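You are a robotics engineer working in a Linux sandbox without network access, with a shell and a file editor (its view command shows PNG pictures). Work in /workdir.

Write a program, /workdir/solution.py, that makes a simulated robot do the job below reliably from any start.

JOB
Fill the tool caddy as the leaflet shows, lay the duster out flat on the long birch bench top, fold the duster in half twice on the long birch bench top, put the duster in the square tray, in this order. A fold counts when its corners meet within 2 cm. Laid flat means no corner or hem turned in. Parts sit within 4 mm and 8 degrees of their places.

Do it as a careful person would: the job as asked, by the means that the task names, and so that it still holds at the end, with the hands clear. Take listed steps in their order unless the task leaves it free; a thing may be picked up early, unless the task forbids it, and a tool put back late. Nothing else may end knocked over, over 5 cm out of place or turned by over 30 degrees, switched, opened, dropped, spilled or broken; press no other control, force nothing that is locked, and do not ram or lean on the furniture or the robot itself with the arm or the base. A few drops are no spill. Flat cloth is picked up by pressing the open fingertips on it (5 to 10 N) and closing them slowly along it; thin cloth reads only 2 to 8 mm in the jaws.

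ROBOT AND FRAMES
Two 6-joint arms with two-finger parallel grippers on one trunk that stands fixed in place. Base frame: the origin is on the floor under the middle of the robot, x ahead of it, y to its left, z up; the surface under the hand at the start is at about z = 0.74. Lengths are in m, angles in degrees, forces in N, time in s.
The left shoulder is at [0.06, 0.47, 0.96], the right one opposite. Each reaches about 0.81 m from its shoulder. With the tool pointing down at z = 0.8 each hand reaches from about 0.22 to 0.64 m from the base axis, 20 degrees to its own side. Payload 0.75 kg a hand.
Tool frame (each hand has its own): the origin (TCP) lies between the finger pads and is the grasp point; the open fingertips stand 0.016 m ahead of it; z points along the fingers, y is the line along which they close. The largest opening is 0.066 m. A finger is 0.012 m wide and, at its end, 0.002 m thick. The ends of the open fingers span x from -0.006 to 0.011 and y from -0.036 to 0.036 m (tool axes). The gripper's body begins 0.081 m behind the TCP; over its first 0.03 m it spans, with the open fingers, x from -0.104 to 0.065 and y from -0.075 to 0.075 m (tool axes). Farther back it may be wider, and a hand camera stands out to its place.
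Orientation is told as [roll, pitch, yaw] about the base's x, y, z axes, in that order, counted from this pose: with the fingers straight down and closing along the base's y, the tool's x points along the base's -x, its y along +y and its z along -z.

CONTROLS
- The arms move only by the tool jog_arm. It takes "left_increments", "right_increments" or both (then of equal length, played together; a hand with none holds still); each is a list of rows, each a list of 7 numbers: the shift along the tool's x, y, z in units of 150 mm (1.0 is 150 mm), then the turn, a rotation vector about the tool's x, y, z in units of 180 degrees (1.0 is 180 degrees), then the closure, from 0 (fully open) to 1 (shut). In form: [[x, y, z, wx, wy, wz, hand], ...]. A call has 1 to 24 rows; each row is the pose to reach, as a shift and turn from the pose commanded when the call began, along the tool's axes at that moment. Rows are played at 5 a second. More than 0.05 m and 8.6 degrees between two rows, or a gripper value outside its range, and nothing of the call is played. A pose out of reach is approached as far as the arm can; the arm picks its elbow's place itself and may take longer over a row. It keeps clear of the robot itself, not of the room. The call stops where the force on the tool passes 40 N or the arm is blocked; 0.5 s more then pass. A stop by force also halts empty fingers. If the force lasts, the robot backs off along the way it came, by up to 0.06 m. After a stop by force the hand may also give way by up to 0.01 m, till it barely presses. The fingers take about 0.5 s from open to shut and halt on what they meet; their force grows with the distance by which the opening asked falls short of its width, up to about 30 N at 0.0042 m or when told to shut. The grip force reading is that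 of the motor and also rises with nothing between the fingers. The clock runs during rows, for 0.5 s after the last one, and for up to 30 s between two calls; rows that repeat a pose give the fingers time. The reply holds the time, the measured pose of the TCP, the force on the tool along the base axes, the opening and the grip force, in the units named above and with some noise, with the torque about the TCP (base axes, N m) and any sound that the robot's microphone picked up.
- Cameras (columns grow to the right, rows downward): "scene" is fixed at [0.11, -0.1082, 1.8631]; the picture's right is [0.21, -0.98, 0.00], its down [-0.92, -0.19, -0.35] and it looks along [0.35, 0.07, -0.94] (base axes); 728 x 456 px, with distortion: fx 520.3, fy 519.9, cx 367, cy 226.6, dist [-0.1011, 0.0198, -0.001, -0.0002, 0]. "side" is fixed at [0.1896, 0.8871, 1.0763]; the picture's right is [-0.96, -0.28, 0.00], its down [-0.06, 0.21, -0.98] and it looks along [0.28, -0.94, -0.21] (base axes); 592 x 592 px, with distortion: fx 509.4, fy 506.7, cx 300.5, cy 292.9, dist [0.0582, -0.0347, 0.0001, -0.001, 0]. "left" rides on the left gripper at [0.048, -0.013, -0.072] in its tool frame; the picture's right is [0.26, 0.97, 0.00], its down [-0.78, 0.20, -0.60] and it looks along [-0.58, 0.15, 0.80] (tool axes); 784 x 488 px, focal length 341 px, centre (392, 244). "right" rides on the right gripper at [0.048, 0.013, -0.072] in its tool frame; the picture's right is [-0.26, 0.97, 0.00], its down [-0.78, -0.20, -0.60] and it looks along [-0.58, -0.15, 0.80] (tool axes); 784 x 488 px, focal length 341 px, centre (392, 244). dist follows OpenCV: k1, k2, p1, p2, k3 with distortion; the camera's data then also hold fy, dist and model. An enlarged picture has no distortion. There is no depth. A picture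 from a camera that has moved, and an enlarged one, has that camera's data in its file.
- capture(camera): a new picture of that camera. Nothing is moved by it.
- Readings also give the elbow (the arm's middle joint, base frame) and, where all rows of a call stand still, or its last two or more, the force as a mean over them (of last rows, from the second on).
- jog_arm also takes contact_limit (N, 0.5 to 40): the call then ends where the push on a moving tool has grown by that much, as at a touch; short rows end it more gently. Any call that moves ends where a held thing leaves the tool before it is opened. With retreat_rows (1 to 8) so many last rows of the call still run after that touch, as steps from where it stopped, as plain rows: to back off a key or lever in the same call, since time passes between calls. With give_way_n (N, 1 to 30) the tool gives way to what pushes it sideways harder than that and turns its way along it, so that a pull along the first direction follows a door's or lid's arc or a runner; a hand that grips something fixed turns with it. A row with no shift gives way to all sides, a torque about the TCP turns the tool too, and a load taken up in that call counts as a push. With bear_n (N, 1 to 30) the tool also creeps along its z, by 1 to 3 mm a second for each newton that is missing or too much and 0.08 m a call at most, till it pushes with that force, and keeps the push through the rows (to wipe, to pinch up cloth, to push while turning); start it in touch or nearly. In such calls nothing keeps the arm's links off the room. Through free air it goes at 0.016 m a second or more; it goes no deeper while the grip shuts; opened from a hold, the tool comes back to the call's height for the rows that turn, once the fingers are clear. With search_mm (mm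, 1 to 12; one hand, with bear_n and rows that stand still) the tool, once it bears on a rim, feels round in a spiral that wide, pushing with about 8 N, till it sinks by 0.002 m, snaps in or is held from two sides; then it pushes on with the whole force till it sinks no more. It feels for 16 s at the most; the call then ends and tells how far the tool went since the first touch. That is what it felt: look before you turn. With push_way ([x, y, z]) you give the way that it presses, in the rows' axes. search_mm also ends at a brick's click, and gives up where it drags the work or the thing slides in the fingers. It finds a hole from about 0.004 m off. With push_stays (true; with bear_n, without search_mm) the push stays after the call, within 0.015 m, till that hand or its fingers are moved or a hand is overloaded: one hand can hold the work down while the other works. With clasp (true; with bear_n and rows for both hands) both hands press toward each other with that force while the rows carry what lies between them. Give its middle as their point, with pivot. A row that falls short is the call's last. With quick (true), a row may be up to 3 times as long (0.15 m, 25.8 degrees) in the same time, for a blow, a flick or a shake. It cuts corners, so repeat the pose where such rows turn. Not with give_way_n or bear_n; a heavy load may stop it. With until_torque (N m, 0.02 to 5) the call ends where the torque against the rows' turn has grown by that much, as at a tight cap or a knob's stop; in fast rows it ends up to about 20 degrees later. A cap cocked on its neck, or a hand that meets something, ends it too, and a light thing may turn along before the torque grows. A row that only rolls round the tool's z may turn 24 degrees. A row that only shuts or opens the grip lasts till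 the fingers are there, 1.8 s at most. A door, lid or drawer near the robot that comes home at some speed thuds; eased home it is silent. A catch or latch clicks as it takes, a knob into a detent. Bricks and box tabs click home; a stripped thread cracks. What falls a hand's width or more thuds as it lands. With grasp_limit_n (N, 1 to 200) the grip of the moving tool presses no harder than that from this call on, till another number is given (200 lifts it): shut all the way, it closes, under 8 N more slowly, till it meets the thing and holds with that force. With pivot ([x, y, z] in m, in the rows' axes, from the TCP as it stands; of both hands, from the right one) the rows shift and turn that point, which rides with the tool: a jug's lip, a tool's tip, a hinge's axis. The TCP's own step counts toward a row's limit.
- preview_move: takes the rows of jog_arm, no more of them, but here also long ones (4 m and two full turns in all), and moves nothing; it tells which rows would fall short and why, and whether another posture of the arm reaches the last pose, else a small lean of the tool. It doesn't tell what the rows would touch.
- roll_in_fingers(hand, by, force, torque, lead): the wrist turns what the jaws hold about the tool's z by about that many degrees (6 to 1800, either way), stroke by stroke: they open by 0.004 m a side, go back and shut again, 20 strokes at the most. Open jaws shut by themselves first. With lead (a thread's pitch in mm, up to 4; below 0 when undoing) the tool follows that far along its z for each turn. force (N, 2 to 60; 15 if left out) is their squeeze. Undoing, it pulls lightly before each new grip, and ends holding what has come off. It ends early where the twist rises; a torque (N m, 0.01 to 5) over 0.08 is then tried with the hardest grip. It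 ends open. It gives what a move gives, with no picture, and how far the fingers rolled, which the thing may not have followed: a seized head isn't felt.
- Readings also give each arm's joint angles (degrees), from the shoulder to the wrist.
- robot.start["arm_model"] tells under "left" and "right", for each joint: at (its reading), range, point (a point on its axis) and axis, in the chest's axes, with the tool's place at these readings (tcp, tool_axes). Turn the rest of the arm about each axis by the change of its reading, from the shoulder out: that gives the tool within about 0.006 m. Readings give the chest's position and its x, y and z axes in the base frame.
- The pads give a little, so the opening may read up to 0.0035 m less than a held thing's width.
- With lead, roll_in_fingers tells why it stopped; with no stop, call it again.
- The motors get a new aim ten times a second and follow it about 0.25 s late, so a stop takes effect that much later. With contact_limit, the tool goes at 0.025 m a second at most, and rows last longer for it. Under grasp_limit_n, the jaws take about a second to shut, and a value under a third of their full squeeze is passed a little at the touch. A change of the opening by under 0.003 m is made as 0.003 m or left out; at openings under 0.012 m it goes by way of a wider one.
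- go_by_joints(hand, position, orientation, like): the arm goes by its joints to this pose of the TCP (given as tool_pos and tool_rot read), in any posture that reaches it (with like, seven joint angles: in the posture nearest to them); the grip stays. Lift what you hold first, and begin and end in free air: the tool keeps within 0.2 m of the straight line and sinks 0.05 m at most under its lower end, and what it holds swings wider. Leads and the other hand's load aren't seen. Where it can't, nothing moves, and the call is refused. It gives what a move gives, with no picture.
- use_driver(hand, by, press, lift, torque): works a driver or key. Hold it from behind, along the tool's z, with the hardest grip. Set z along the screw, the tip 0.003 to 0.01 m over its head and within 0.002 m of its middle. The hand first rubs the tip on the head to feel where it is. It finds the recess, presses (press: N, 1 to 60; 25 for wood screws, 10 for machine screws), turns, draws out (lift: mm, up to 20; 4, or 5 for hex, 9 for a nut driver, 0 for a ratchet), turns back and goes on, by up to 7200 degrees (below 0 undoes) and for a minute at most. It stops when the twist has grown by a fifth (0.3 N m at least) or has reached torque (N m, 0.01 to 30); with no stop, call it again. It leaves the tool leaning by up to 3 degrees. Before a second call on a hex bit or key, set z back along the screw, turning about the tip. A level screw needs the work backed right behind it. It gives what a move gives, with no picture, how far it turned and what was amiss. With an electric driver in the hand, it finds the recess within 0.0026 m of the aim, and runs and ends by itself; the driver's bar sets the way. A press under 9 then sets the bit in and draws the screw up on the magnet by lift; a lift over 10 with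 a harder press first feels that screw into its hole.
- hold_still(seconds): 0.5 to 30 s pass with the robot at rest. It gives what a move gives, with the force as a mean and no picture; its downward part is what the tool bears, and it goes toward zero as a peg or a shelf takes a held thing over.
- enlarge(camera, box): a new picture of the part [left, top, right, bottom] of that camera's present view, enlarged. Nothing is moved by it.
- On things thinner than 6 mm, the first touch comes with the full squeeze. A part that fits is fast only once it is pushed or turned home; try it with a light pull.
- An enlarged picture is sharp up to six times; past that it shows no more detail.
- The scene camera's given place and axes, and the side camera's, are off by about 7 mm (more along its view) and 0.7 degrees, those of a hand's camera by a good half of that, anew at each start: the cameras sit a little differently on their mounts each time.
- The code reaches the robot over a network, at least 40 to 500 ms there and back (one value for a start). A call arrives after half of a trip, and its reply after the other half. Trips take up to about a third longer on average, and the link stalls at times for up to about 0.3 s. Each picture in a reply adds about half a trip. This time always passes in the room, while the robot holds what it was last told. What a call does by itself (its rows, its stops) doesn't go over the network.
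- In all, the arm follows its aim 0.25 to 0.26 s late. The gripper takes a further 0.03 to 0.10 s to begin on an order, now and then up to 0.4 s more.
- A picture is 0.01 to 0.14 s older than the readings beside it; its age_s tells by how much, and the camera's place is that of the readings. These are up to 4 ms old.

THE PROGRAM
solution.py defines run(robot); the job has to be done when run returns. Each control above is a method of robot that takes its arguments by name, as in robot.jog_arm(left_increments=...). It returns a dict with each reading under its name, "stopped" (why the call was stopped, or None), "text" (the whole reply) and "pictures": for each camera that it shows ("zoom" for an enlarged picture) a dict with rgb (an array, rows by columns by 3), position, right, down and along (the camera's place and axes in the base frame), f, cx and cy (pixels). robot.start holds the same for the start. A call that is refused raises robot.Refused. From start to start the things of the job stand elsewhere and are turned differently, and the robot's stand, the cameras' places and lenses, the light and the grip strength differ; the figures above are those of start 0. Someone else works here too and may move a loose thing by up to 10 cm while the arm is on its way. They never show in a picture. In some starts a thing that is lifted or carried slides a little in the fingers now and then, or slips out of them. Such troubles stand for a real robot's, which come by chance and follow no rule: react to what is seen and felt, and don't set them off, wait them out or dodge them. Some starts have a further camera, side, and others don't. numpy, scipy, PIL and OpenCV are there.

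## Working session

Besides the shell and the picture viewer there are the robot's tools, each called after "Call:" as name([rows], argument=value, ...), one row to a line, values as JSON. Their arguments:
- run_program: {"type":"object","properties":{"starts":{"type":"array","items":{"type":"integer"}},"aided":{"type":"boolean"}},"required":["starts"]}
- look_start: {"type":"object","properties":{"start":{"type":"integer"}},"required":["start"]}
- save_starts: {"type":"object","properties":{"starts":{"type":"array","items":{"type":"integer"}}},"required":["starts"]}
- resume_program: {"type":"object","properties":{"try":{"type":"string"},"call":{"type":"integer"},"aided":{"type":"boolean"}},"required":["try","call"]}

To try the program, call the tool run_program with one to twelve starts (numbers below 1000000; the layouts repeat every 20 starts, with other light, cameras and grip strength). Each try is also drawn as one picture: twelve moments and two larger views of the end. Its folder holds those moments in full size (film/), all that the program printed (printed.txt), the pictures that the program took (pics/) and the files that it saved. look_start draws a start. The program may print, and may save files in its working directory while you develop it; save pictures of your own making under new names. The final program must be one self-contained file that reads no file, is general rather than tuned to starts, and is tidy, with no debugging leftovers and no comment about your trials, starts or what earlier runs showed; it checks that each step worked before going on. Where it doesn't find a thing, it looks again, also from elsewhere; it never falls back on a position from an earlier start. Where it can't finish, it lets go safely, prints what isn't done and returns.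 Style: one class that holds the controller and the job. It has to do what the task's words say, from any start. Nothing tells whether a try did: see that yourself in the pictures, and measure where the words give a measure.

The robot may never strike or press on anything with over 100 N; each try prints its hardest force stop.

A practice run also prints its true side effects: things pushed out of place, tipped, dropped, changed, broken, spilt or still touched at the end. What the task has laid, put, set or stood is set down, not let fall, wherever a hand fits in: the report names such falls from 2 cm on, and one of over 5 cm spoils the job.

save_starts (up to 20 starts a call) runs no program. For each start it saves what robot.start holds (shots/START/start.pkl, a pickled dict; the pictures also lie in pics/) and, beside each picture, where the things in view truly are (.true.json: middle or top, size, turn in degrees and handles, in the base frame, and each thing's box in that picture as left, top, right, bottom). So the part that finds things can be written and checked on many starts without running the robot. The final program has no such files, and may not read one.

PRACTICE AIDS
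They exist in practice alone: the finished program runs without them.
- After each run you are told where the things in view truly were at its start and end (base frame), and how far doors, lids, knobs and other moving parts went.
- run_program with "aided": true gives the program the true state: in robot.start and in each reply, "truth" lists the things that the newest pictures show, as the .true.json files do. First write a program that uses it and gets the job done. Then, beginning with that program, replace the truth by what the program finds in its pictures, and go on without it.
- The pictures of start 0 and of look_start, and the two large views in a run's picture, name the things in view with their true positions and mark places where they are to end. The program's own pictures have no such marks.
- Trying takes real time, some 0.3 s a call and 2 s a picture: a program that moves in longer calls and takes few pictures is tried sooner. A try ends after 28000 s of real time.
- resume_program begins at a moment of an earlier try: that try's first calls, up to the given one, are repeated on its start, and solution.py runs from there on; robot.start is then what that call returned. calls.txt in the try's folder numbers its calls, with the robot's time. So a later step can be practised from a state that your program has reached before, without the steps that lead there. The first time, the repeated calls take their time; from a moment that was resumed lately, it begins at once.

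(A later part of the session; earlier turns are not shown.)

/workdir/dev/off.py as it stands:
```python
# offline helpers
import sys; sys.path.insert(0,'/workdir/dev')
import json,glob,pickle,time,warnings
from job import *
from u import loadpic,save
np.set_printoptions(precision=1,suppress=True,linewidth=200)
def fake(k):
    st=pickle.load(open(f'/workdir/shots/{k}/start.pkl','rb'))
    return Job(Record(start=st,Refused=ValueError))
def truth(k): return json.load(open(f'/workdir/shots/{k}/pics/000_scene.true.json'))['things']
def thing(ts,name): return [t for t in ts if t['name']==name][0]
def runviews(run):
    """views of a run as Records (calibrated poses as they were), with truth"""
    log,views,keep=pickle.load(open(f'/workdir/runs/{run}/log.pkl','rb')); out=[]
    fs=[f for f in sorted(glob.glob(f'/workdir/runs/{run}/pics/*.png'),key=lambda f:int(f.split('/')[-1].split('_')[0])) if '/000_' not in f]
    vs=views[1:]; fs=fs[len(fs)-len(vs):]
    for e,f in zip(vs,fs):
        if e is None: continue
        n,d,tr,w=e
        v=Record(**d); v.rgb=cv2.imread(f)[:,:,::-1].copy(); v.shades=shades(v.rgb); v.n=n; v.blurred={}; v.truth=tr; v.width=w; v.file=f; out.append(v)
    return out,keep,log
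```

```bash
cd /workdir && cat parts/40_caddy.py && cat dev/exp.py && cat solution.py && cat build.py
```

```text
    # ---- Filling the caddy ----

    def floor(self, points):
        """The height of the caddy, the board or the bench under points."""
        return np.select([(np.abs(carry(np.linalg.inv(pose), points)[..., :2]) < size[:2] / 2).all(-1)
                          for pose, size in ((self.caddy, CADDY), (self.board, BOARD + 0.01))],
                         [CADDY_TOP, BOARD_TOP], BENCH)

    def gripper(self, width):
        """Points on the outside of the gripper, in the tool's frame."""
        fingers = [(x, side * (width / 2 + out), FINGERTIP - back)
                   for back in np.linspace(0, 0.07, 9) for side in (-1, 1)
                   for x in np.linspace(-0.004 - 0.35 * back, 0.007 + 0.3 * back, 3)
                   for out in (0, 0.001 + 0.36 * back)]
        rail = product((-0.024, 0.034), np.linspace(-0.08, 0.08, 9), (-0.068, -0.1))
        camera = product((0.04, 0.07), (-0.027, 0, 0.027), (-0.066, -0.098))
        motor = product((-0.12, -0.09, -0.06), (-0.025, 0, 0.025), (-0.09, -0.14))
        wrist = [0.055 * spoke - back * UP for spoke in circle(8) for back in (0.15, 0.24)]
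        return np.array([*fingers, *rail, *camera, *motor, *wrist])

    def clearance(self, points, name=None):
        """How far sets of points stay from all that stands on the bench but the named part."""
        caddy, board, tray = (carry(np.linalg.inv(pose), points) for pose in (self.caddy, self.board, self.tray))
        heights = points[..., 2]
        gaps = [np.maximum((np.abs(caddy[..., :2]) - CADDY[:2] / 2).max(-1), heights - CADDY_TOP + 0.003),
                np.maximum((np.abs(board[..., :2]) - BOARD[:2] / 2).max(-1), heights - BOARD_TOP + 0.003),
                np.maximum(np.abs(np.abs(tray[..., :2]).max(-1) - 0.111) - 0.005, heights - BENCH - TRAY[2]),
                heights - BENCH + 0.012, 0.165 - caddy[..., 0],
                np.maximum(points[..., 0] - STAND[0], heights - STAND[1])]
        for other, pose in self.parts.items():
            for height, radius, material in PARTS[other] * (other != name):
                middle = carry(pose, height * UP)
                gaps.append(np.maximum(
                    length(points[..., :2] - middle[:2]) - radius * (1.3 if material == "cream" else 1),
                    points[..., 2] - middle[2] - radius * length(pose[2, :2])))
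        return np.min(gaps, axis=(0, -1))

    def best_stance(self, hand, name, poses, width):
        """Of some tool poses, the one that is most easily reached from above, and its cost."""
        easy = [(min(self.slack(hand, pose, shifted(pose, 0.07 * UP)), 0.25), pose) for pose in poses]
        easy = [(slack, pose) for slack, pose in easy if slack > 0.0]
        if not easy:
            return np.inf, None
        points = self.gripper(width)
        room = self.clearance(np.array([carry(pose, points) for _, pose in easy]), name)
        costs = [np.inf if gap < 0.001 else 4 * max(0.0, 1 - gap / 0.014) ** 2 + 2 * (1 - slack / 0.25) ** 2
                 + 0.1 * self.inverse(hand, pose)[5] ** 2 for gap, (slack, pose) in zip(room, easy)]
        return min(costs), easy[np.argmin(costs)][1]

    def plan_transfer(self, name, goals, leans):
        """The best hand and grip for taking a part from where it is to one of some poses."""
        part, radius = self.parts[name], self.shapes[name].radius
        spins = [spin(angle * DEGREE) for angle in range(0, 360, 90 if name == "dropper" else 15)]
        lying = part[2, 2] < 0.7
        plans = []
        for hand, lean in product(HANDS, np.array(leans) * DEGREE):
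            grip = frame(GRIP_HEIGHT * UP, pointing(0, lean))
            if lying:
                spare = radius - 0.005 - FINGERTIP * abs(np.sin(lean))
                grip = shifted(grip, [np.sign(lean) * min(0, spare), 0, -0.004])
            starts = [part @ turned @ grip for turned in ([spin(0), spin(np.pi)] if lying else spins)]
            cost, start = self.best_stance(hand, name, starts, 2 * radius + 0.016)
            if cost < np.inf:
                ends = [goal @ turned @ grip for goal in goals for turned in spins]
                more, end = self.best_stance(hand, name, ends, 2 * radius + 0.012)
                if end is not None:
                    plans.append(Record(cost=cost + more + 5 * (abs(lean) - 0.17) ** 2, hand=hand, name=name,
                                        start=start, goal=end @ np.linalg.inv(start) @ part,
                                        width=2 * radius))
        return min((plan for plan in plans if plan.cost < np.inf), key=lambda plan: plan.cost, default=None)

    def free_spots(self, name):
        """Places on the board where a part can be stood clear of the others."""
        spots = carry(self.board, ground((-0.125, -0.1), (0.02, 0.101), 0, 0.04).reshape(-1, 3))
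        room = self.clearance((spots + 0.012 * UP)[:, None], name)
        return [frame(spot) for spot in spots[room > 0.0175]]

    def holds(self, plan):
        return abs(self.opening(plan.hand) + 0.001 - plan.width) < 0.004

    def pick(self, plan):
        """Look at the part from just above, and take it if it is still as planned."""
        hand, name, part = plan.hand, plan.name, self.parts[plan.name]
        self.closure[hand] = 1 - (plan.width + 0.016) / FULL_OPENING
        over = shifted(plan.start, UP * (0.035 + (self.shapes[name].height - GRIP_HEIGHT) * part[2, 2]))
        if self.travel({hand: self.eased(hand, over)}, 0.9):
            return False
        seen = self.refine_resting(self.look(hand), name, part, 0.004, 14)
        self.say('hover', name, round(seen.score, 2), difference(part, seen.pose) * 1000)
        if seen.score < 0.3 or length(seen.pose[:3, 3] - part[:3, 3]) > 0.012:
            return False
        start = seen.pose @ np.linalg.inv(part) @ plan.start
        self.move({hand: [shifted(start, UP * (self.pose(hand)[2, 3] - start[2, 3] - 0.01)),
                          shifted(start, 0.02 * UP)]}, stride=0.012)
        if self.lower(hand, np.zeros(3), start[:3, 3], 0.0012, 0.004) > 0.008:
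            return False
        plan.held = np.linalg.inv(self.pose(hand)) @ seen.pose
        plan.held[1, 3] -= carry(plan.held, GRIP_HEIGHT * UP)[1]
        self.set_opening([hand], 0, 3, grasp_limit_n=22)
        return self.holds(plan)

    def see_held(self, plan):
        """Measure how the part sits in the fingers; gives the picture, or None if it is not seen there."""
        view, tool = self.look(plan.hand), self.pose(plan.hand)
        doubt = np.array([0.002, 0.0008, 0.002, 0.015, 0.05, 0.015])
        seen = self.refine(view, plan.name, tool @ plan.held, tool, doubt, 24)
        held = np.linalg.inv(tool) @ seen.pose
        self.say('held', plan.name, round(seen.score, 2), difference(plan.held, held) * 1000)
        if seen.score < 0.2:
            return None
        plan.held = held
        return view

    def tool_for(self, plan, height):
        """The tool pose that holds the part upright, so high over its goal."""
        return shifted(plan.goal, height * UP) @ np.linalg.inv(plan.held)

    def insert(self, plan):
        """Bring the held part over its hole, aim by the hand's camera, and lower it to the bottom."""
        hand, name = plan.hand, plan.name
        self.move({hand: self.route(hand, self.tool_for(plan, HOLE_DEPTH + 0.025), 0.9)}, stride=0.025)
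        for _ in range(6):
            self.move({hand: self.tool_for(plan, HOLE_DEPTH + 0.012)}, stride=0.008)
            view = self.holds(plan) and self.see_held(plan)
            if not view:
                return False
            rings = self.fit_rings(view, doubt=(0.002, 0.004))
            seat = self.seat(name)[:3, 3]
            if rings:
                seat = carry(view.pose @ np.linalg.inv(self.caddy @ rings.pose), seat)
            self.say('rings', rings and rings.rings, (seat - self.seat(name)[:3, 3]) * 1000)
            plan.goal = frame(seat, plan.goal[:3, :3])
            miss = difference(plan.goal, self.pose(hand) @ plan.held)
            self.check('over', plan)
            if length(miss[:2]) > 0.006 or length(miss[3:]) > 2.5 * DEGREE:
                continue
            left = self.lower(hand, plan.held[:3, 3], seat, 0.0006, HOLE_DEPTH)
            self.check(f'lowered {left * 1000:.1f}', plan)
            if left < 0.008:
                return True
            self.move({hand: shifted(self.pose(hand), UP * (HOLE_DEPTH + 0.008 - left))}, stride=0.008)
        return False

    def release(self, plan):
        self.set_opening([plan.hand], plan.width + 0.012, 3)
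        self.move({plan.hand: self.eased(plan.hand, shifted(self.pose(plan.hand), 0.065 * UP))}, stride=0.015)

    def stand(self, plan):
        """Stand the held part upright at the plan's goal."""
        hand = plan.hand
        self.move({hand: self.route(hand, self.tool_for(plan, 0.025), 0.9)}, stride=0.025)
        if self.holds(plan):
            self.check('stand', plan)
            self.lower(hand, plan.held[:3, 3], plan.goal[:3, 3] - 0.003 * UP, 0.003)
            self.check('stood', plan)

    def fit_part(self, name):
        """One attempt to put a part in its hole, or else to stand it where it can be taken better."""
        plan = None
        if self.parts[name][2, 2] > 0.7:
            plan = self.plan_transfer(name, [self.seat(name)], range(0, 33, 4))
        direct = plan is not None
        plan = plan or self.plan_transfer(name, self.free_spots(name), [-65, -55, -45, 0, 20, 45, 55, 65])
        self.say('plan', name, direct, plan and (plan.hand, round(plan.cost, 1)))
        if plan is None:
            return
        if self.pick(plan):
            if not direct:
                self.stand(plan)
            elif not self.insert(plan) and self.holds(plan):
                plan.goal = self.parts[name]
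                self.stand(plan)
            self.parts[name] = plan.goal
        self.release(plan)

    def fill_caddy(self):
        attempts = dict.fromkeys(PARTS, 0)
        while True:
            self.survey()
            due = [name for name in PARTS if name in self.parts and not self.seated(name)
                   and attempts[name] < 7]
            if not due:
                return
            attempts[due[0]] += 1
            self.fit_part(due[0])
import sys,time,pickle,traceback
from job import *
import job
np.set_printoptions(precision=1,suppress=True,linewidth=200)
class Exp(Job):
    """experiment wrapper: logs calls, keeps truth"""
    def __init__(s,robot,resume=None,closure=None):
        s.n=0; s.t0=time.time(); s.log=[]; s.truth={}; s.views=[]; s.note(robot.start)
        if resume is None:
            super().__init__(robot); s.sidepic=robot.start['pictures'].get('side'); return
        s.robot=robot; s.state=robot.start; s.restore(resume); s.sightings=[]; s.views=[None]
        if not hasattr(s,'sidepic'): s.sidepic=pickle.load(open(f"/workdir/shots/{resume.split('start')[1].split('/')[0]}/start.pkl",'rb'))['pictures']['side']
        s.pleats={}; s.released=getattr(s,'released',[]); s.misses=0; s.choose_ground()
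        if 'left_tool_pos' not in s.state: s.call('hold_still',seconds=.5)
        for h in HANDS:
            s.lead[h]=np.zeros(6); s.lead[h][1:3]=s.strain(h); s.closure[h]=1. if s.opening(h)<.012 else 1-s.opening(h)/FULL_OPENING
    def note(s,r):
        if r.get('truth'):
            s.all=r['truth']
            for t in r['truth']: s.truth[t['name']]=t
    def call(s,control,**kw):
        r=super().call(control,**kw); s.n+=1; s.note(r)
        s.log.append((control,kw,{k:v for k,v in r.items() if k not in('pictures','text')}))
        if r.get('stopped') and 'contact_limit' not in kw: s.say('STOP',r['stopped'])
        return r
    def view(s,camera,picture):
        v=super().view(camera,picture)
        s.views.append((s.n,{k:x for k,x in vars(v).items() if k not in('rgb','shades','blurred')},getattr(s,'all',None),s.state.get(camera+'_gripper_width'))); return v
    def say(s,*a):
        with open('out.txt','a') as f: print(f"[{s.n} {s.state['clock']:.0f}s {time.time()-s.t0:.0f}r]",*a,file=f)
    def keep(s):
        return {k:v for k,v in vars(s).items() if k not in('robot','state','log','views','n','t0','truth','all','sightings')}
    def mark(s,name):
        pickle.dump((s.n,s.keep()),open(name+'.pkl','wb')); s.say('MARK',name)
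    def restore(s,path):
        n,d=pickle.load(open(path,'rb')); vars(s).update(d); s.n=n
    def dump(s): pickle.dump((s.log,s.views,s.keep()),open('log.pkl','wb'))
    def go(s,f):
        try: f(s)
        except Exception as e: s.say(" < ".join(f"{f.name}:{f.lineno}" for f in traceback.extract_tb(e.__traceback__)[::-1][:7]),repr(e)); print('EXC',repr(e)[:150])
        s.dump()
    def prep(s,hands=HANDS):
        s.park(*HANDS); s.sightings.append(s.find_caddy()); s.adjust(); s.find_board()
        c=np.array(s.truth['tool caddy']['centre']); s.tc=frame(at_height(c,CADDY_TOP))
        for h in hands: s.calibrate(h); s.park(h)
        s.find_board(); s.find_tray()
        s.fix=s.caddy@np.linalg.inv(s.tc); s.choose_ground()
        s.say('cal',len(s.sightings),s.fix[:3,3]*1000,*[np.degrees(s.offsets[h]) for h in HANDS]); s.mark('cal')
    def check(s,tag,plan):
        ts=[t for t in s.all if any(k in t['name'] for k in('tube','dropper','punch'))]
        P=s.pose(plan.hand)@plan.held; mid=carry(P,s.shapes[plan.name].height/2*UP); t=min(ts,key=lambda t:length(np.array(t['centre'])-mid))
        hole=np.array(s.truth['tool caddy']['centre'])+turn(np.radians(s.truth['tool caddy']['yaw']+90)*UP)@[*HOLES[plan.name],0]; hole[2]=.759
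        e=mid-plan.goal[:3,3]; tr=np.array(t['centre'])-hole
        s.say(tag,'foot',(P[:3,3]-plan.goal[:3,3])*1000,'est-true',(e-tr)*1000,'tilt',round(np.degrees(np.arccos(P[2,2])),1),t['tilt'],'yaw',t['yaw'],'F',s.state[plan.hand+'_wrist_force'])
    def survey(s):
        old=dict(s.parts); super().survey()
        T=parts_of(s.all,s.fix); s.say('survey',*[f"{n[:3]}:"+('LOST' if n not in s.parts else 'IN' if s.seated(n) else ('lie' if s.parts[n][2,2]<.7 else '')+(f"{length(carry(s.parts[n],.034*UP)-carry(T[n],.034*UP))*1000:.0f}" if n in T else '?')) for n in PARTS],s.truth['tool caddy']['centre'],s.truth['tool caddy']['yaw'])
    def pinched(s,p):
        d=length(s.corners()-p.point); s.say('pinch',p.hand,'corner',d.argmin(),round(d.min()*1000),'lean',f'{np.degrees(np.arccos(-p.pose[2,2])):.0f}/{np.degrees(wrapped(p.yaw-p.along)):.0f}','w',round(s.opening(p.hand)*1000,1))
    def corners(s): return carry(s.fix,s.truth['duster']['own_corners'])
    def see_cloth(s,*a):
        c=super().see_cloth(*a); s.draw(c.view,'see',c,a and a[0]); return c
    def snap(s,tag=''):
        m=s.spot(.135,.135); v=s.look_down(m[:2]-.22,m[:2]+.22); s.draw(v,tag)
    def draw(s,v,tag,c=None,mid=()):
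        m=s.origin; lo,hi=m[:2]-(.04,.36),m[:2]+(.40,.03)
        if len(mid): lo,hi=mid[:2]-(.22,.195),mid[:2]+(.22,.195)
        g=ground(lo,hi,BENCH+.003,.001)[::-1,::-1]
        t=np.ascontiguousarray(np.nan_to_num(sample(v.rgb.astype(np.float32),project(v,g))).astype(np.uint8))
        px=lambda p:(int((g[0,0,1]-p[1])*1000),int((g[0,0,0]-p[0])*1000))
        if c:
            for q in c.tips: cv2.line(t,px(q.point),px(q.point+.016*q.inward),(0,0,255),1); cv2.putText(t,f'{q.angle:.0f}/{q.trust*10:.0f}',px(q.point-.012*q.inward),0,.45,(0,0,255),1)
        msg=[tag,c and round(c.share,2)]
        if 'duster' in s.truth:
            d=s.truth['duster']
            for i,p in enumerate(s.corners()): cv2.circle(t,px(p),2,(255,0,0),-1); cv2.putText(t,str(i),px(p-[.004,.004,0]),0,.5,(255,0,0),1)
            msg+=['open',d['lies_open'],'top',d['top_z'],((s.corners()-m)*[1000,-1000,1000]).round().astype(int).tolist()]
        if c: msg+=['quad',((c.corners-m)[:,:2]*[1000,-1000]).round().astype(int).tolist()]
        cv2.imwrite(f's{s.n:03d}_{tag}.png',t[:,:,::-1]); s.say(*msg)
    def hand(s,h,tag=''):
        v=s.look(h); c=project(v,s.fingertip(h)).astype(int); im=v.rgb[max(0,c[1]-110):c[1]+150,max(0,c[0]-130):c[0]+130]
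        cv2.imwrite(f's{s.n:03d}_{h[0]}{tag}.png',im[:,:,::-1])
    def tails(s,tag=''):
        C=s.corners(); s.say(tag,*[f"{h[0]} tip {((s.fingertip(h)-s.origin)*[1000,-1000,1000]).round()} corner {((C[length(C-s.fingertip(h)).argmin()]-s.fingertip(h))*[1000,-1000,1000]).round()}" for h in s.pleats])
    def variant(s):
        n=int(open('/workdir/v/n').read()); open('/workdir/v/n','w').write(str(n+1)); s.say('VARIANT',n); return n
    def rep(s,h,tag=''): s.say(tag,h,s.fingertip(h)*1000,'F',s.state[h+'_wrist_force'],'w',s.opening(h),s.state[h+'_finger_force'],s.state['stopped'])
    def side(s,tag=''):
        p=s.sidepic
        if p is None or not getattr(s,'sides',False): return
        from u import proj
        c=s.caddy[:3,3]; uv=proj(p,np.array([[x,c[1]-y,z] for x in (c[0]-.27,c[0]+.12) for y in (.28,.4) for z in (.73,1.17)]))
        box=np.clip(np.r_[uv.min(0),uv.max(0)],0,591).astype(int).tolist()
        r=s.robot.enlarge(camera='side',box=box); s.note(r); z=r['pictures']['zoom']['rgb']; s.n+=1; s.views.append(None)
        if 'duster' in s.truth: s.say('side',tag,((s.corners()-s.origin)*[1000,-1000,1000]).round().astype(int).tolist())
        k=440/max(z.shape); cv2.imwrite(f's{s.n:03d}_side_{tag}.png',cv2.resize(z,None,fx=k,fy=k,interpolation=cv2.INTER_AREA)[:,:,::-1])
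COL=['black','blue','red','yellow']
def parts_of(ts,fix=np.eye(4)):
    out={}; tubes=[t for t in ts if t['name']=='parts tube']
    if len(tubes)<4: tubes=[]
    for n,t in list(zip([c+' tube' for c in COL],tubes))+[(n,t) for t in ts for n in('dropper','punch') if n in t['name']]:
        R=turn([0,0,np.radians(t['yaw'])])
        if t['tilt']>45: R=np.array([[0,1,0],[0,0,-1],[-1,0,0.]])
        out[n]=fix@frame(np.array(t['centre'])-R[:,2]*t['size'][2]/2,R)
    return out
import sys; sys.path.insert(0,'/workdir/dev')
from exp import *
def pics(s,tag):
    for h in HANDS: s.hand(h,tag)
    s.tails(tag)
def main(s):
    inset,width,stroke,tilt=[(.010,.032,.025,0),(.003,.028,.025,0),(.022,.028,.03,0)][s.variant()]
    c=s.see_cloth(); a,b=c.corners[:2]; u=unit(b-a); n=np.cross(UP,u)
    L=s.plan_pinch('left',a+.014*u+inset*n,heading(u),width=width); R=s.plan_pinch('right',b-.014*u+inset*n,heading(u),L,width)
    s.pinch(L,R); pics(s,'pinch'); span=length(L.point-R.point); t=inset+width/2
    s.lead_pair([(0.02, 0.04), (-0.01, 0.1), (-0.01, 0.135)], span); pics(s,'up')
    fr,fl=s.see_cloth().corners[2:]; u=unit(fr-fl); n=np.cross(UP,u)
    s.lead_cloth({h:[(fl+fr)/2+SIDE[h]*span/2*u-short*n+z*UP for short,z in ((.165,.1),(.115,.1),(.06,.062),(t+.006,.02),(t,.006))] for h in HANDS},.015)
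    pics(s,'down'); s.set_opening(HANDS,.016,3); pics(s,'open')
    s.move({h:shifted(s.pose(h),stroke*n) for h in HANDS},stride=.008); pics(s,'stroke')
    s.move({h:s.eased(h,shifted(s.pose(h),.07*UP)) for h in HANDS}); s.pleats={}; s.see_cloth(); s.mark('f1')
def run(robot): Exp(robot,'/workdir/runs/022_start13/it4.pkl').go(main)
# build.py [final]: joins parts/*.py into dev/job.py (and solution.py with "final")
import glob,sys
src='\n'.join(open(f).read().rstrip('\n')+'\n' for f in sorted(glob.glob('/workdir/parts/*.py')))
src=src.replace('\n\n\n\n','\n\n\n')
compile(src,'job.py','exec')
open('/workdir/dev/job.py','w').write(src)
if 'final' in sys.argv: open('/workdir/solution.py','w').write(src)
print(len(src.splitlines()),'lines')
```

```bash
cd /workdir; cat grid.py cl.py; cat runs/025_start0/solution.py; ls runs | tail -30
```

```text
import sys,glob,cv2,numpy as np,os
# grid.py run scale [pattern] [starts,comma] [first:last]: one row per start, its sNNN pictures
run,sc=sys.argv[1],float(sys.argv[2]); pat=sys.argv[3] if len(sys.argv)>3 else 'see'
ds=sorted(glob.glob(f'/workdir/runs/{run}_*'),key=lambda d:int(d.split('start')[1]))
if len(sys.argv)>4 and sys.argv[4]: ds=[d for d in ds if d.split('start')[1] in sys.argv[4].split(',')]
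sl=slice(*[int(x) if x else None for x in sys.argv[5].split(':')]) if len(sys.argv)>5 else slice(None)
rows=[]
for d in ds:
    ims=[]
    for f in sorted(glob.glob(f'{d}/s[0-9]*{pat}*.png'),key=lambda f:int(f.split('/s')[-1].split('_')[0]))[sl]:
        im=cv2.resize(cv2.imread(f),None,fx=sc,fy=sc,interpolation=cv2.INTER_AREA); cv2.putText(im,d.split('start')[1]+' '+f.split('/')[-1][1:-4].replace('_see',''),(3,13),0,.45,(0,0,0),1,cv2.LINE_AA); ims.append(im)
    if ims: rows.append(ims)
if max(map(len,rows))<=3 and len(rows)>2: rows=[[r[i] for r in rows if i<len(r)] for i in range(max(map(len,rows)))]
h=max(i.shape[0] for r in rows for i in r); w=max(i.shape[1] for r in rows for i in r)
M=np.zeros((len(rows)*h,max(map(len,rows))*w,3),np.uint8)
for a,r in enumerate(rows):
    for b,i in enumerate(r): M[a*h:a*h+i.shape[0],b*w:b*w+i.shape[1]]=i
if os.path.exists('/workdir/v/a.png'): os.remove('/workdir/v/a.png')
cv2.imwrite('/workdir/v/a.png',M); print(M.shape)
import sys,glob,re
for d in sorted(glob.glob(f'/workdir/runs/{sys.argv[1]}_*'),key=lambda d:int(d.split('start')[1])):
    o=d.split('start')[1]+':'
    for l in open(d+'/out.txt'):
        w=l.split('] ',1)[-1].split()
        if not w: continue
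        if w[0]=='see': o+=f" |{w[3] if len(w)>3 else w[1]}|"
        elif w[0]=='pinch': o+=f" {w[1][0].upper()}{w[3]}:{w[4]}/{w[-1]}"
        elif w[0]=='STOP': o+=' LEFT' if 'left the tool' in l else ' FORCE' if 'force' in l else ' STOP'
        elif w[0].isupper() and w[0]!='MARK': o+=' '+w[0][:2]+'('+','.join(x[0] if x in('True','False') else x for x in w[1:])+')'
        elif 'Error' in l or 'Refused' in l: o+=' '+l[:200]
    print(o)
import sys; sys.path.insert(0,'/workdir/dev')
from exp import *
def main(s):
    s.prep(); s.parts={n:s.seat(n) for n in PARTS}
    for i in range(8):
        c=s.see_cloth(); s.mark(f'it{i}')
        if s.is_flat(c): break
        if i==7: return
        s.flatten_once(c,0.1)
    s.sides=True
    s.say('FOLDA'); s.fold_away(c); c=s.see_cloth(); s.mark('f1')
    s.say('FOLDB'); s.fold_across(c); c=s.see_cloth(); s.mark('f2')
    s.say('PUT'); s.put_away(c); c=s.see_cloth(s.tray[:3,3],.2); s.mark('end')
def run(robot): Exp(robot).go(main)
019_start19
019_start4
019_start7
019_start9
020_start0
021_start1
021_start13
021_start15
021_start19
021_start4
021_start9
022_start0
022_start13
022_start19
022_start4
022_start7
022_start9
023_start13
024_start13
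025_start0
025_start1
025_start11
025_start13
025_start14
025_start19
025_start4
025_start7
026_start13
027_start13
028_start13
```

```bash
cd /workdir && python cl.py 025 && python grid.py 025 0.5 see
```

```text
0: |0.27| DR(1.0,0.9) R3:29/2.2 |0.31| DR(1.2,1.0) R1:21/0.0 |0.32| DR(1.2,0.9) R1:19/1.2 |0.44| SP(1.9,0.9,0.0) LEFT L1:14/1.6 R2:27/1.8 |0.86| SP(2.7,0.9,0.9) L1:6/2.0 R0:14/2.0 |0.87| SP(2.9,1.0,0.9) L1:41/1.6 R0:17/1.8 |0.86| SP(2.9,1.0,1.0) L1:33/2.2 R0:20/3.2 |0.86|
1: |0.26| DR(0.3,0.0) R1:28/2.0 |0.44| SP(1.2,0.4,0.0) LEFT L1:26/2.0 R2:32/4.0 STOP STOP STOP |0.29| DR(0.6,0.5) R3:28/2.2 |0.42| SP(1.2,0.5,0.0) L3:19/2.4 R0:32/2.4 [98 259s 360r] _answer:53 < call:67 < call:301 < call:22 < play:328 < move:404 < lead_cloth:1163 Refused('row 1 steps farther than a row can; nothing moved')

4: |0.26| DR(1.0,0.8) R2:22/2.3 |0.51| SP(1.8,0.8,0.0) L2:23/1.6 R1:11/3.2 |0.8| DR(1.3,1.0) R0:21/2.2 |0.45| SP(2.0,1.0,0.0) LEFT L0:30/1.7 R1:43/2.2 |0.78| SP(2.4,1.0,0.8) L0:29/2.1 R3:13/2.9 |0.71| SP(1.4,1.0,0.0) L0:51/2.0 R1:47/2.3 |0.62| SP(2.0,1.0,0.0) L0:13/2.2 R1:29/2.1 |0.79|
7: |0.27| DR(0.8,0.6) R2:26/1.9 |0.57| SP(0.8,0.3,0.2) LEFT L2:4/2.0 R1:25/2.0 |0.81| SP(2.5,0.8,1.0) L3:6/1.7 R0:13/1.7 |0.87| SP(2.5,0.8,1.0) LEFT L3:10/2.0 R0:12/1.7 |0.87| SP(1.9,0.4,1.0) L3:10/2.0 R0:25/9.0 |0.86| SP(1.5,0.2,1.0) L3:10/1.9 R0:25/10.0 |0.86| SP(1.2,0.0,1.0) LEFT L3:10/1.9 R0:24/2.4 |0.83|
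11: |0.24| DR(0.7,0.7) R2:27/2.3 |0.37| SP(1.2,0.7,0.0) L2:30/2.0 R1:13/2.3 [63 147s 206r] _answer:53 < call:67 < call:301 < call:22 < play:328 < move:404 < lead_cloth:1163 Refused('row 1 steps farther than a row can; nothing moved')

13: |0.27| DR(1.0,0.9) LEFT R2:42/1.8 |0.43| DR(1.3,1.0) R0:18/2.0 |0.47| SP(2.0,1.0,0.0) L0:16/1.8 R1:6/2.7 |0.75| SP(1.6,1.0,0.1) L0:18/2.7 R1:59/2.0 |0.68| SP(1.4,1.0,0.0) L0:15/2.2 R3:11/1.8 |0.8| DR(1.2,1.0) R0:19/2.0 |0.46| SP(1.9,1.0,0.1) LEFT L0:23/2.0 R1:68/2.5 |0.61|
14: |0.26| DR(0.9,0.8) R2:29/2.6 |0.43| SP(2.0,0.8,0.7) LEFT L2:11/2.1 R1:80/2.6 |0.51| SP(1.7,0.8,0.0) LEFT L2:14/1.8 R0:91/1.8 |0.55| SP(2.7,0.9,0.9) LEFT L3:8/1.6 R0:8/1.0 |0.81| SP(2.1,0.9,0.4) L3:12/2.1 R0:19/2.1 |0.8| SP(1.6,0.4,0.7) LEFT L2:27/2.3 R1:5/2.1 |0.92| SP(1.5,0.5,0.5) L3:8/2.1 R0:13/1.8 |0.75|
19: |0.27| DR(0.7,0.5) R2:39/2.0 |0.44| SP(2.0,0.6,0.8) L2:32/2.0 R1:14/2.0 |0.7| DR(1.3,1.0) R0:20/1.7 |0.48| SP(2.0,1.0,0.0) L0:22/2.7 R3:37/3.7 |0.65| SP(2.8,1.0,1.0) L0:21/1.7 R1:33/1.7 |0.81| DR(1.3,0.9) R3:19/1.7 |0.44| SP(1.9,0.9,0.0) L3:14/1.7 R2:31/2.0 |0.63|
(1760, 1560, 3)
```

View /workdir/v/a.png

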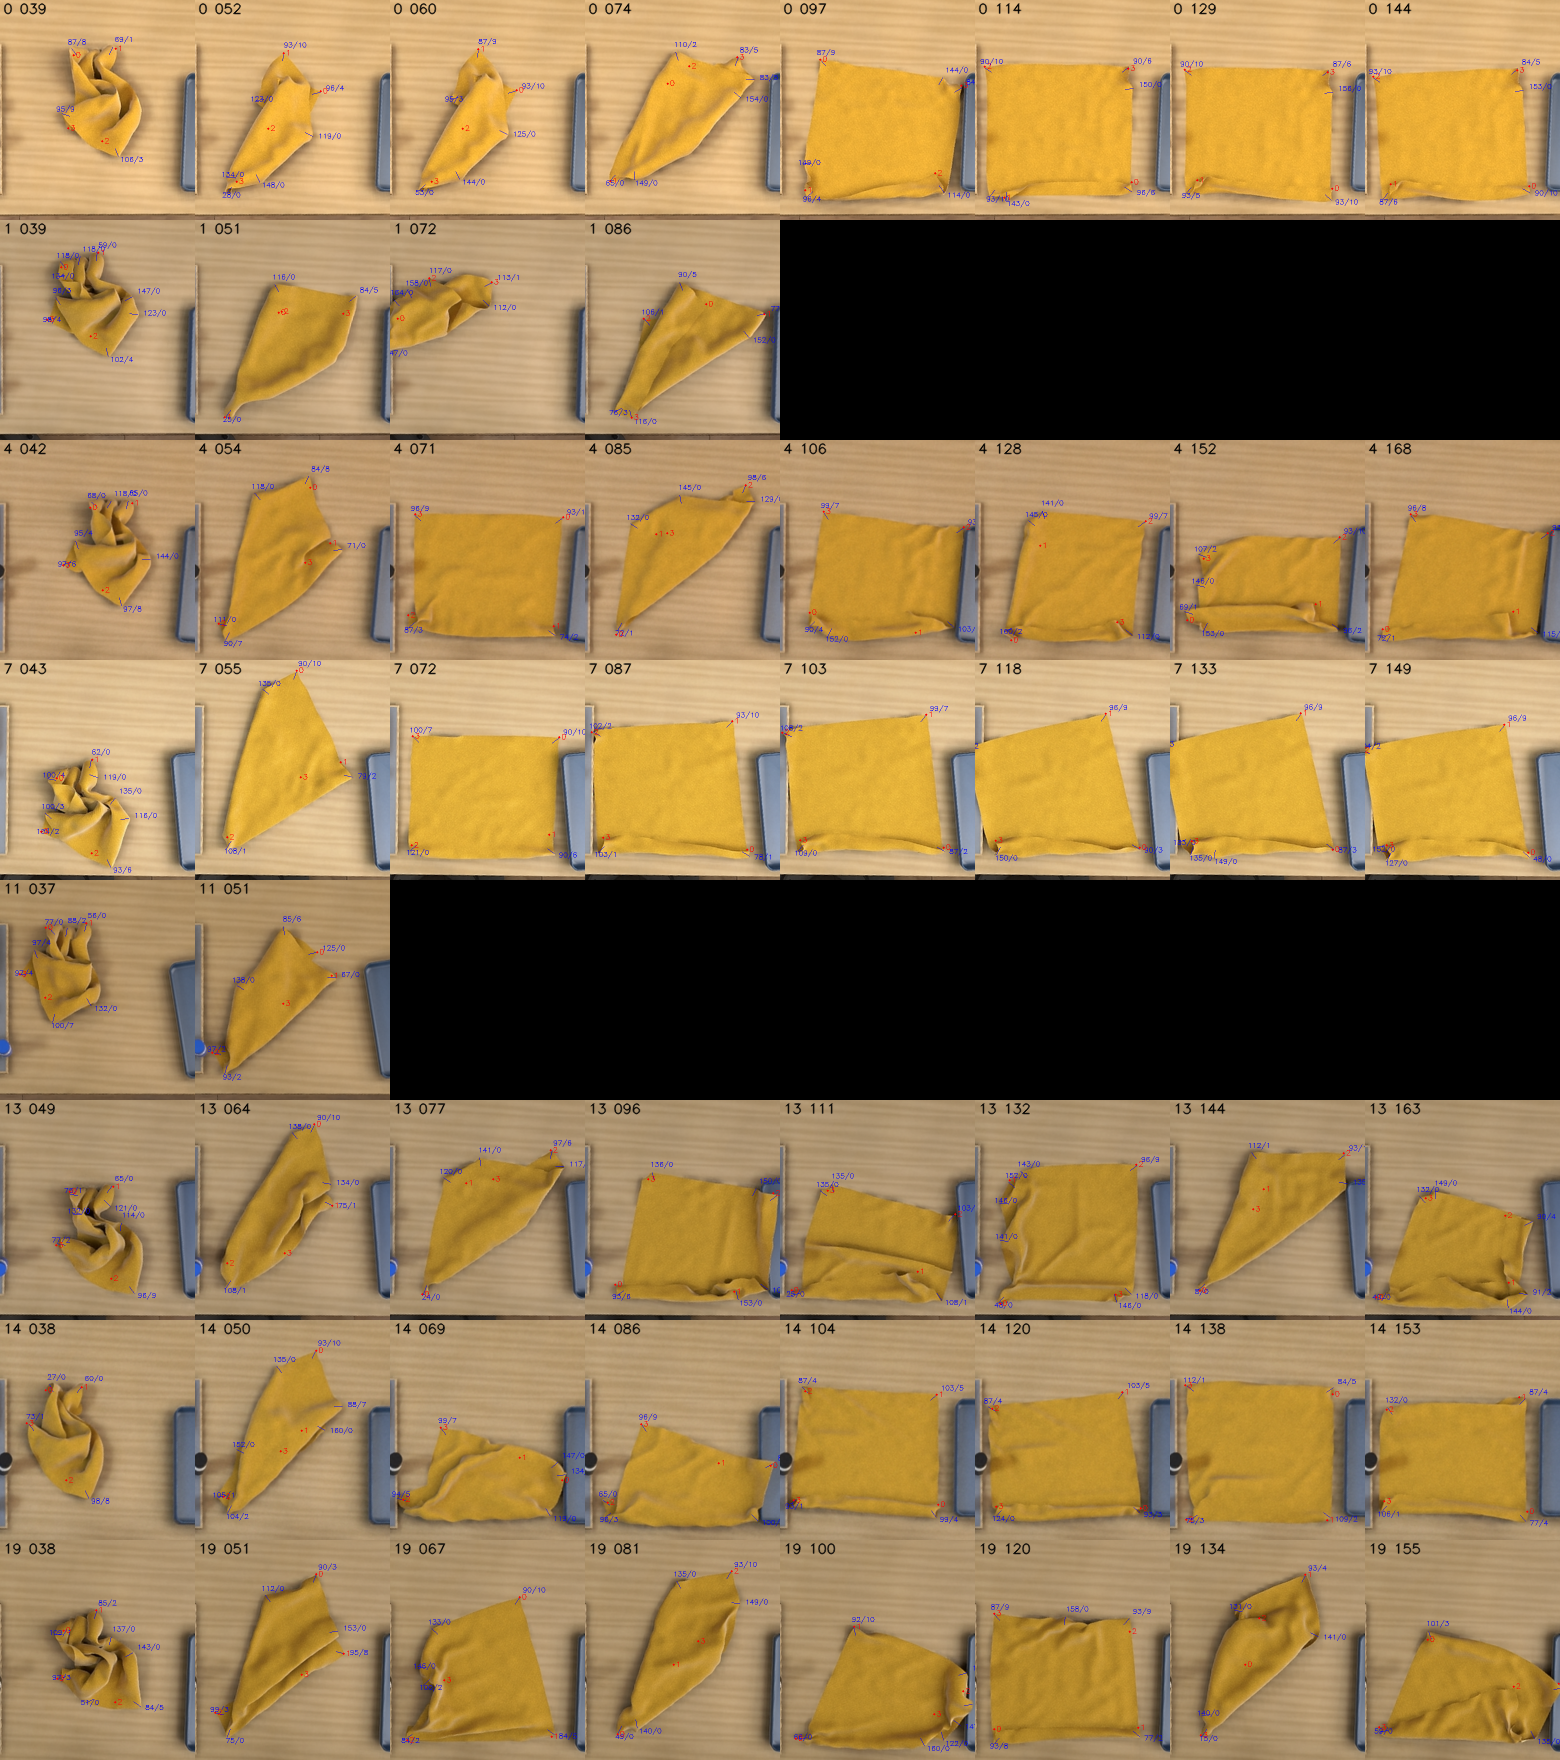

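```bash
cd /workdir && ls runs/028_start13 | head -50; cat runs/028_start13/out.txt | cut -c1-220; ls -d runs/02[6-9]*; cat dev/offc.py t1.py
```

```text
calls.txt
f1.pkl
film
film.png
log.pkl
out.txt
pics
printed.txt
s129_see.png
s136_lpinch.png
s137_rpinch.png
s139_lup.png
s140_rup.png
s141_see.png
s143_ldown.png
s144_rdown.png
s146_lopen.png
s147_ropen.png
s149_lstroke.png
s150_rstroke.png
s154_see.png
solution.py
[128 342s 0r] VARIANT 2
[129 342s 1r] see 0.92 open 0.94 top 0.765 [[290, 290, 1], [-1, 293, 4], [-4, 2, 1], [234, 11, 1]] quad [[-1, 6], [-1, 296], [290, 289], [241, 0]]
[135 362s 20r] pinch left corner 2 24 lean 0/0 w 2.0
[135 362s 20r] pinch right corner 1 18 lean 0/0 w 8.5
[137 362s 24r] pinch l tip [21. 19.  2.] corner [-13. -19.  -2.] r tip [ 20. 282.   3.] corner [-15.  12.  -2.]
[140 366s 34r] up l tip [-14.  19. 137.] corner [ -9. -15. -13.] r tip [-12. 281. 137.] corner [-15.  14.  -6.]
[141 366s 36r] see 0.7 open 0.62 top 0.89 [[162, 295, 1], [-28, 296, 131], [-23, 4, 125], [152, 5, 7]] quad [[-59, 55], [-61, 293], [160, 297], [151, 9]]
[144 374s 51r] down l tip [118.  24.  10.] corner [-15. -16.  -7.] r tip [121. 281.  11.] corner [-15.  18.  -1.]
[147 378s 59r] open l tip [117.  23.   9.] corner [-20. -13.  -5.] r tip [122. 281.  12.] corner [-25.  10.   1.]
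[150 382s 69r] stroke l tip [146.  22.   8.] corner [ -7. -19.  -7.] r tip [152. 282.   5.] corner [-23.  13.  -2.]
[154 395s 80r] see 0.46 open 0.47 top 0.759 [[203, 286, 1], [165, 292, 19], [103, 11, 8], [138, 3, 4]] quad [[11, 25], [75, 321], [202, 285], [135, 4]]
[154 395s 80r] MARK f1
runs/026_start13
runs/027_start13
runs/028_start13
from off import *
class Off(Job):
    def __init__(s,keep): vars(s).update(keep); s.choose_ground()
    def park(s,*h): pass
    def look_down(s,*a): return s.v
    def say(s,*a): print(*a)
def cloths(pats):
    for pat in pats:
      for d in sorted(glob.glob(f'/workdir/runs/{pat}')):
        run=d.split('/')[-1]; vs,keep,log=runviews(run); s=Off(keep); ns={int(f.split('/s')[-1].split('_')[0]) for f in glob.glob(d+'/s*_see.png')}
        for v in vs:
            if v.n in ns and v.camera=='scene' and any(t['name']=='duster' for t in v.truth):
                v.shades=v.shades-s.casts['scene']; s.v=v; c=s.see_cloth(); t=thing(v.truth,'duster'); c.true=carry(s.fix,t['own_corners']); c.open=t['lies_open']; c.tag=f'{run[:3]}.{run[9:]}.{v.n}'
                yield s,c
import sys; sys.path.insert(0,'/workdir/dev')
from offc import *
for s,c in cloths(['022_*']):
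    s.released=[]; s.misses=0; s.parts={n:s.seat(n) for n in PARTS}
    def sp(l,r): print('  ',[(int(length(c.true-p.point).argmin()),round(length(c.true-p.point).min()*1000),round(np.degrees(wrapped(p.yaw-p.along)))) for p in (l,r)],end=' ')
    s.spread=sp; s.drag_out=lambda *a:None; s.say=lambda *a:print(c.tag,*a,end='; '); t0=time.time(); s.flatten_once(c,0); print(s.is_flat(c),round(time.time()-t0,1))
```

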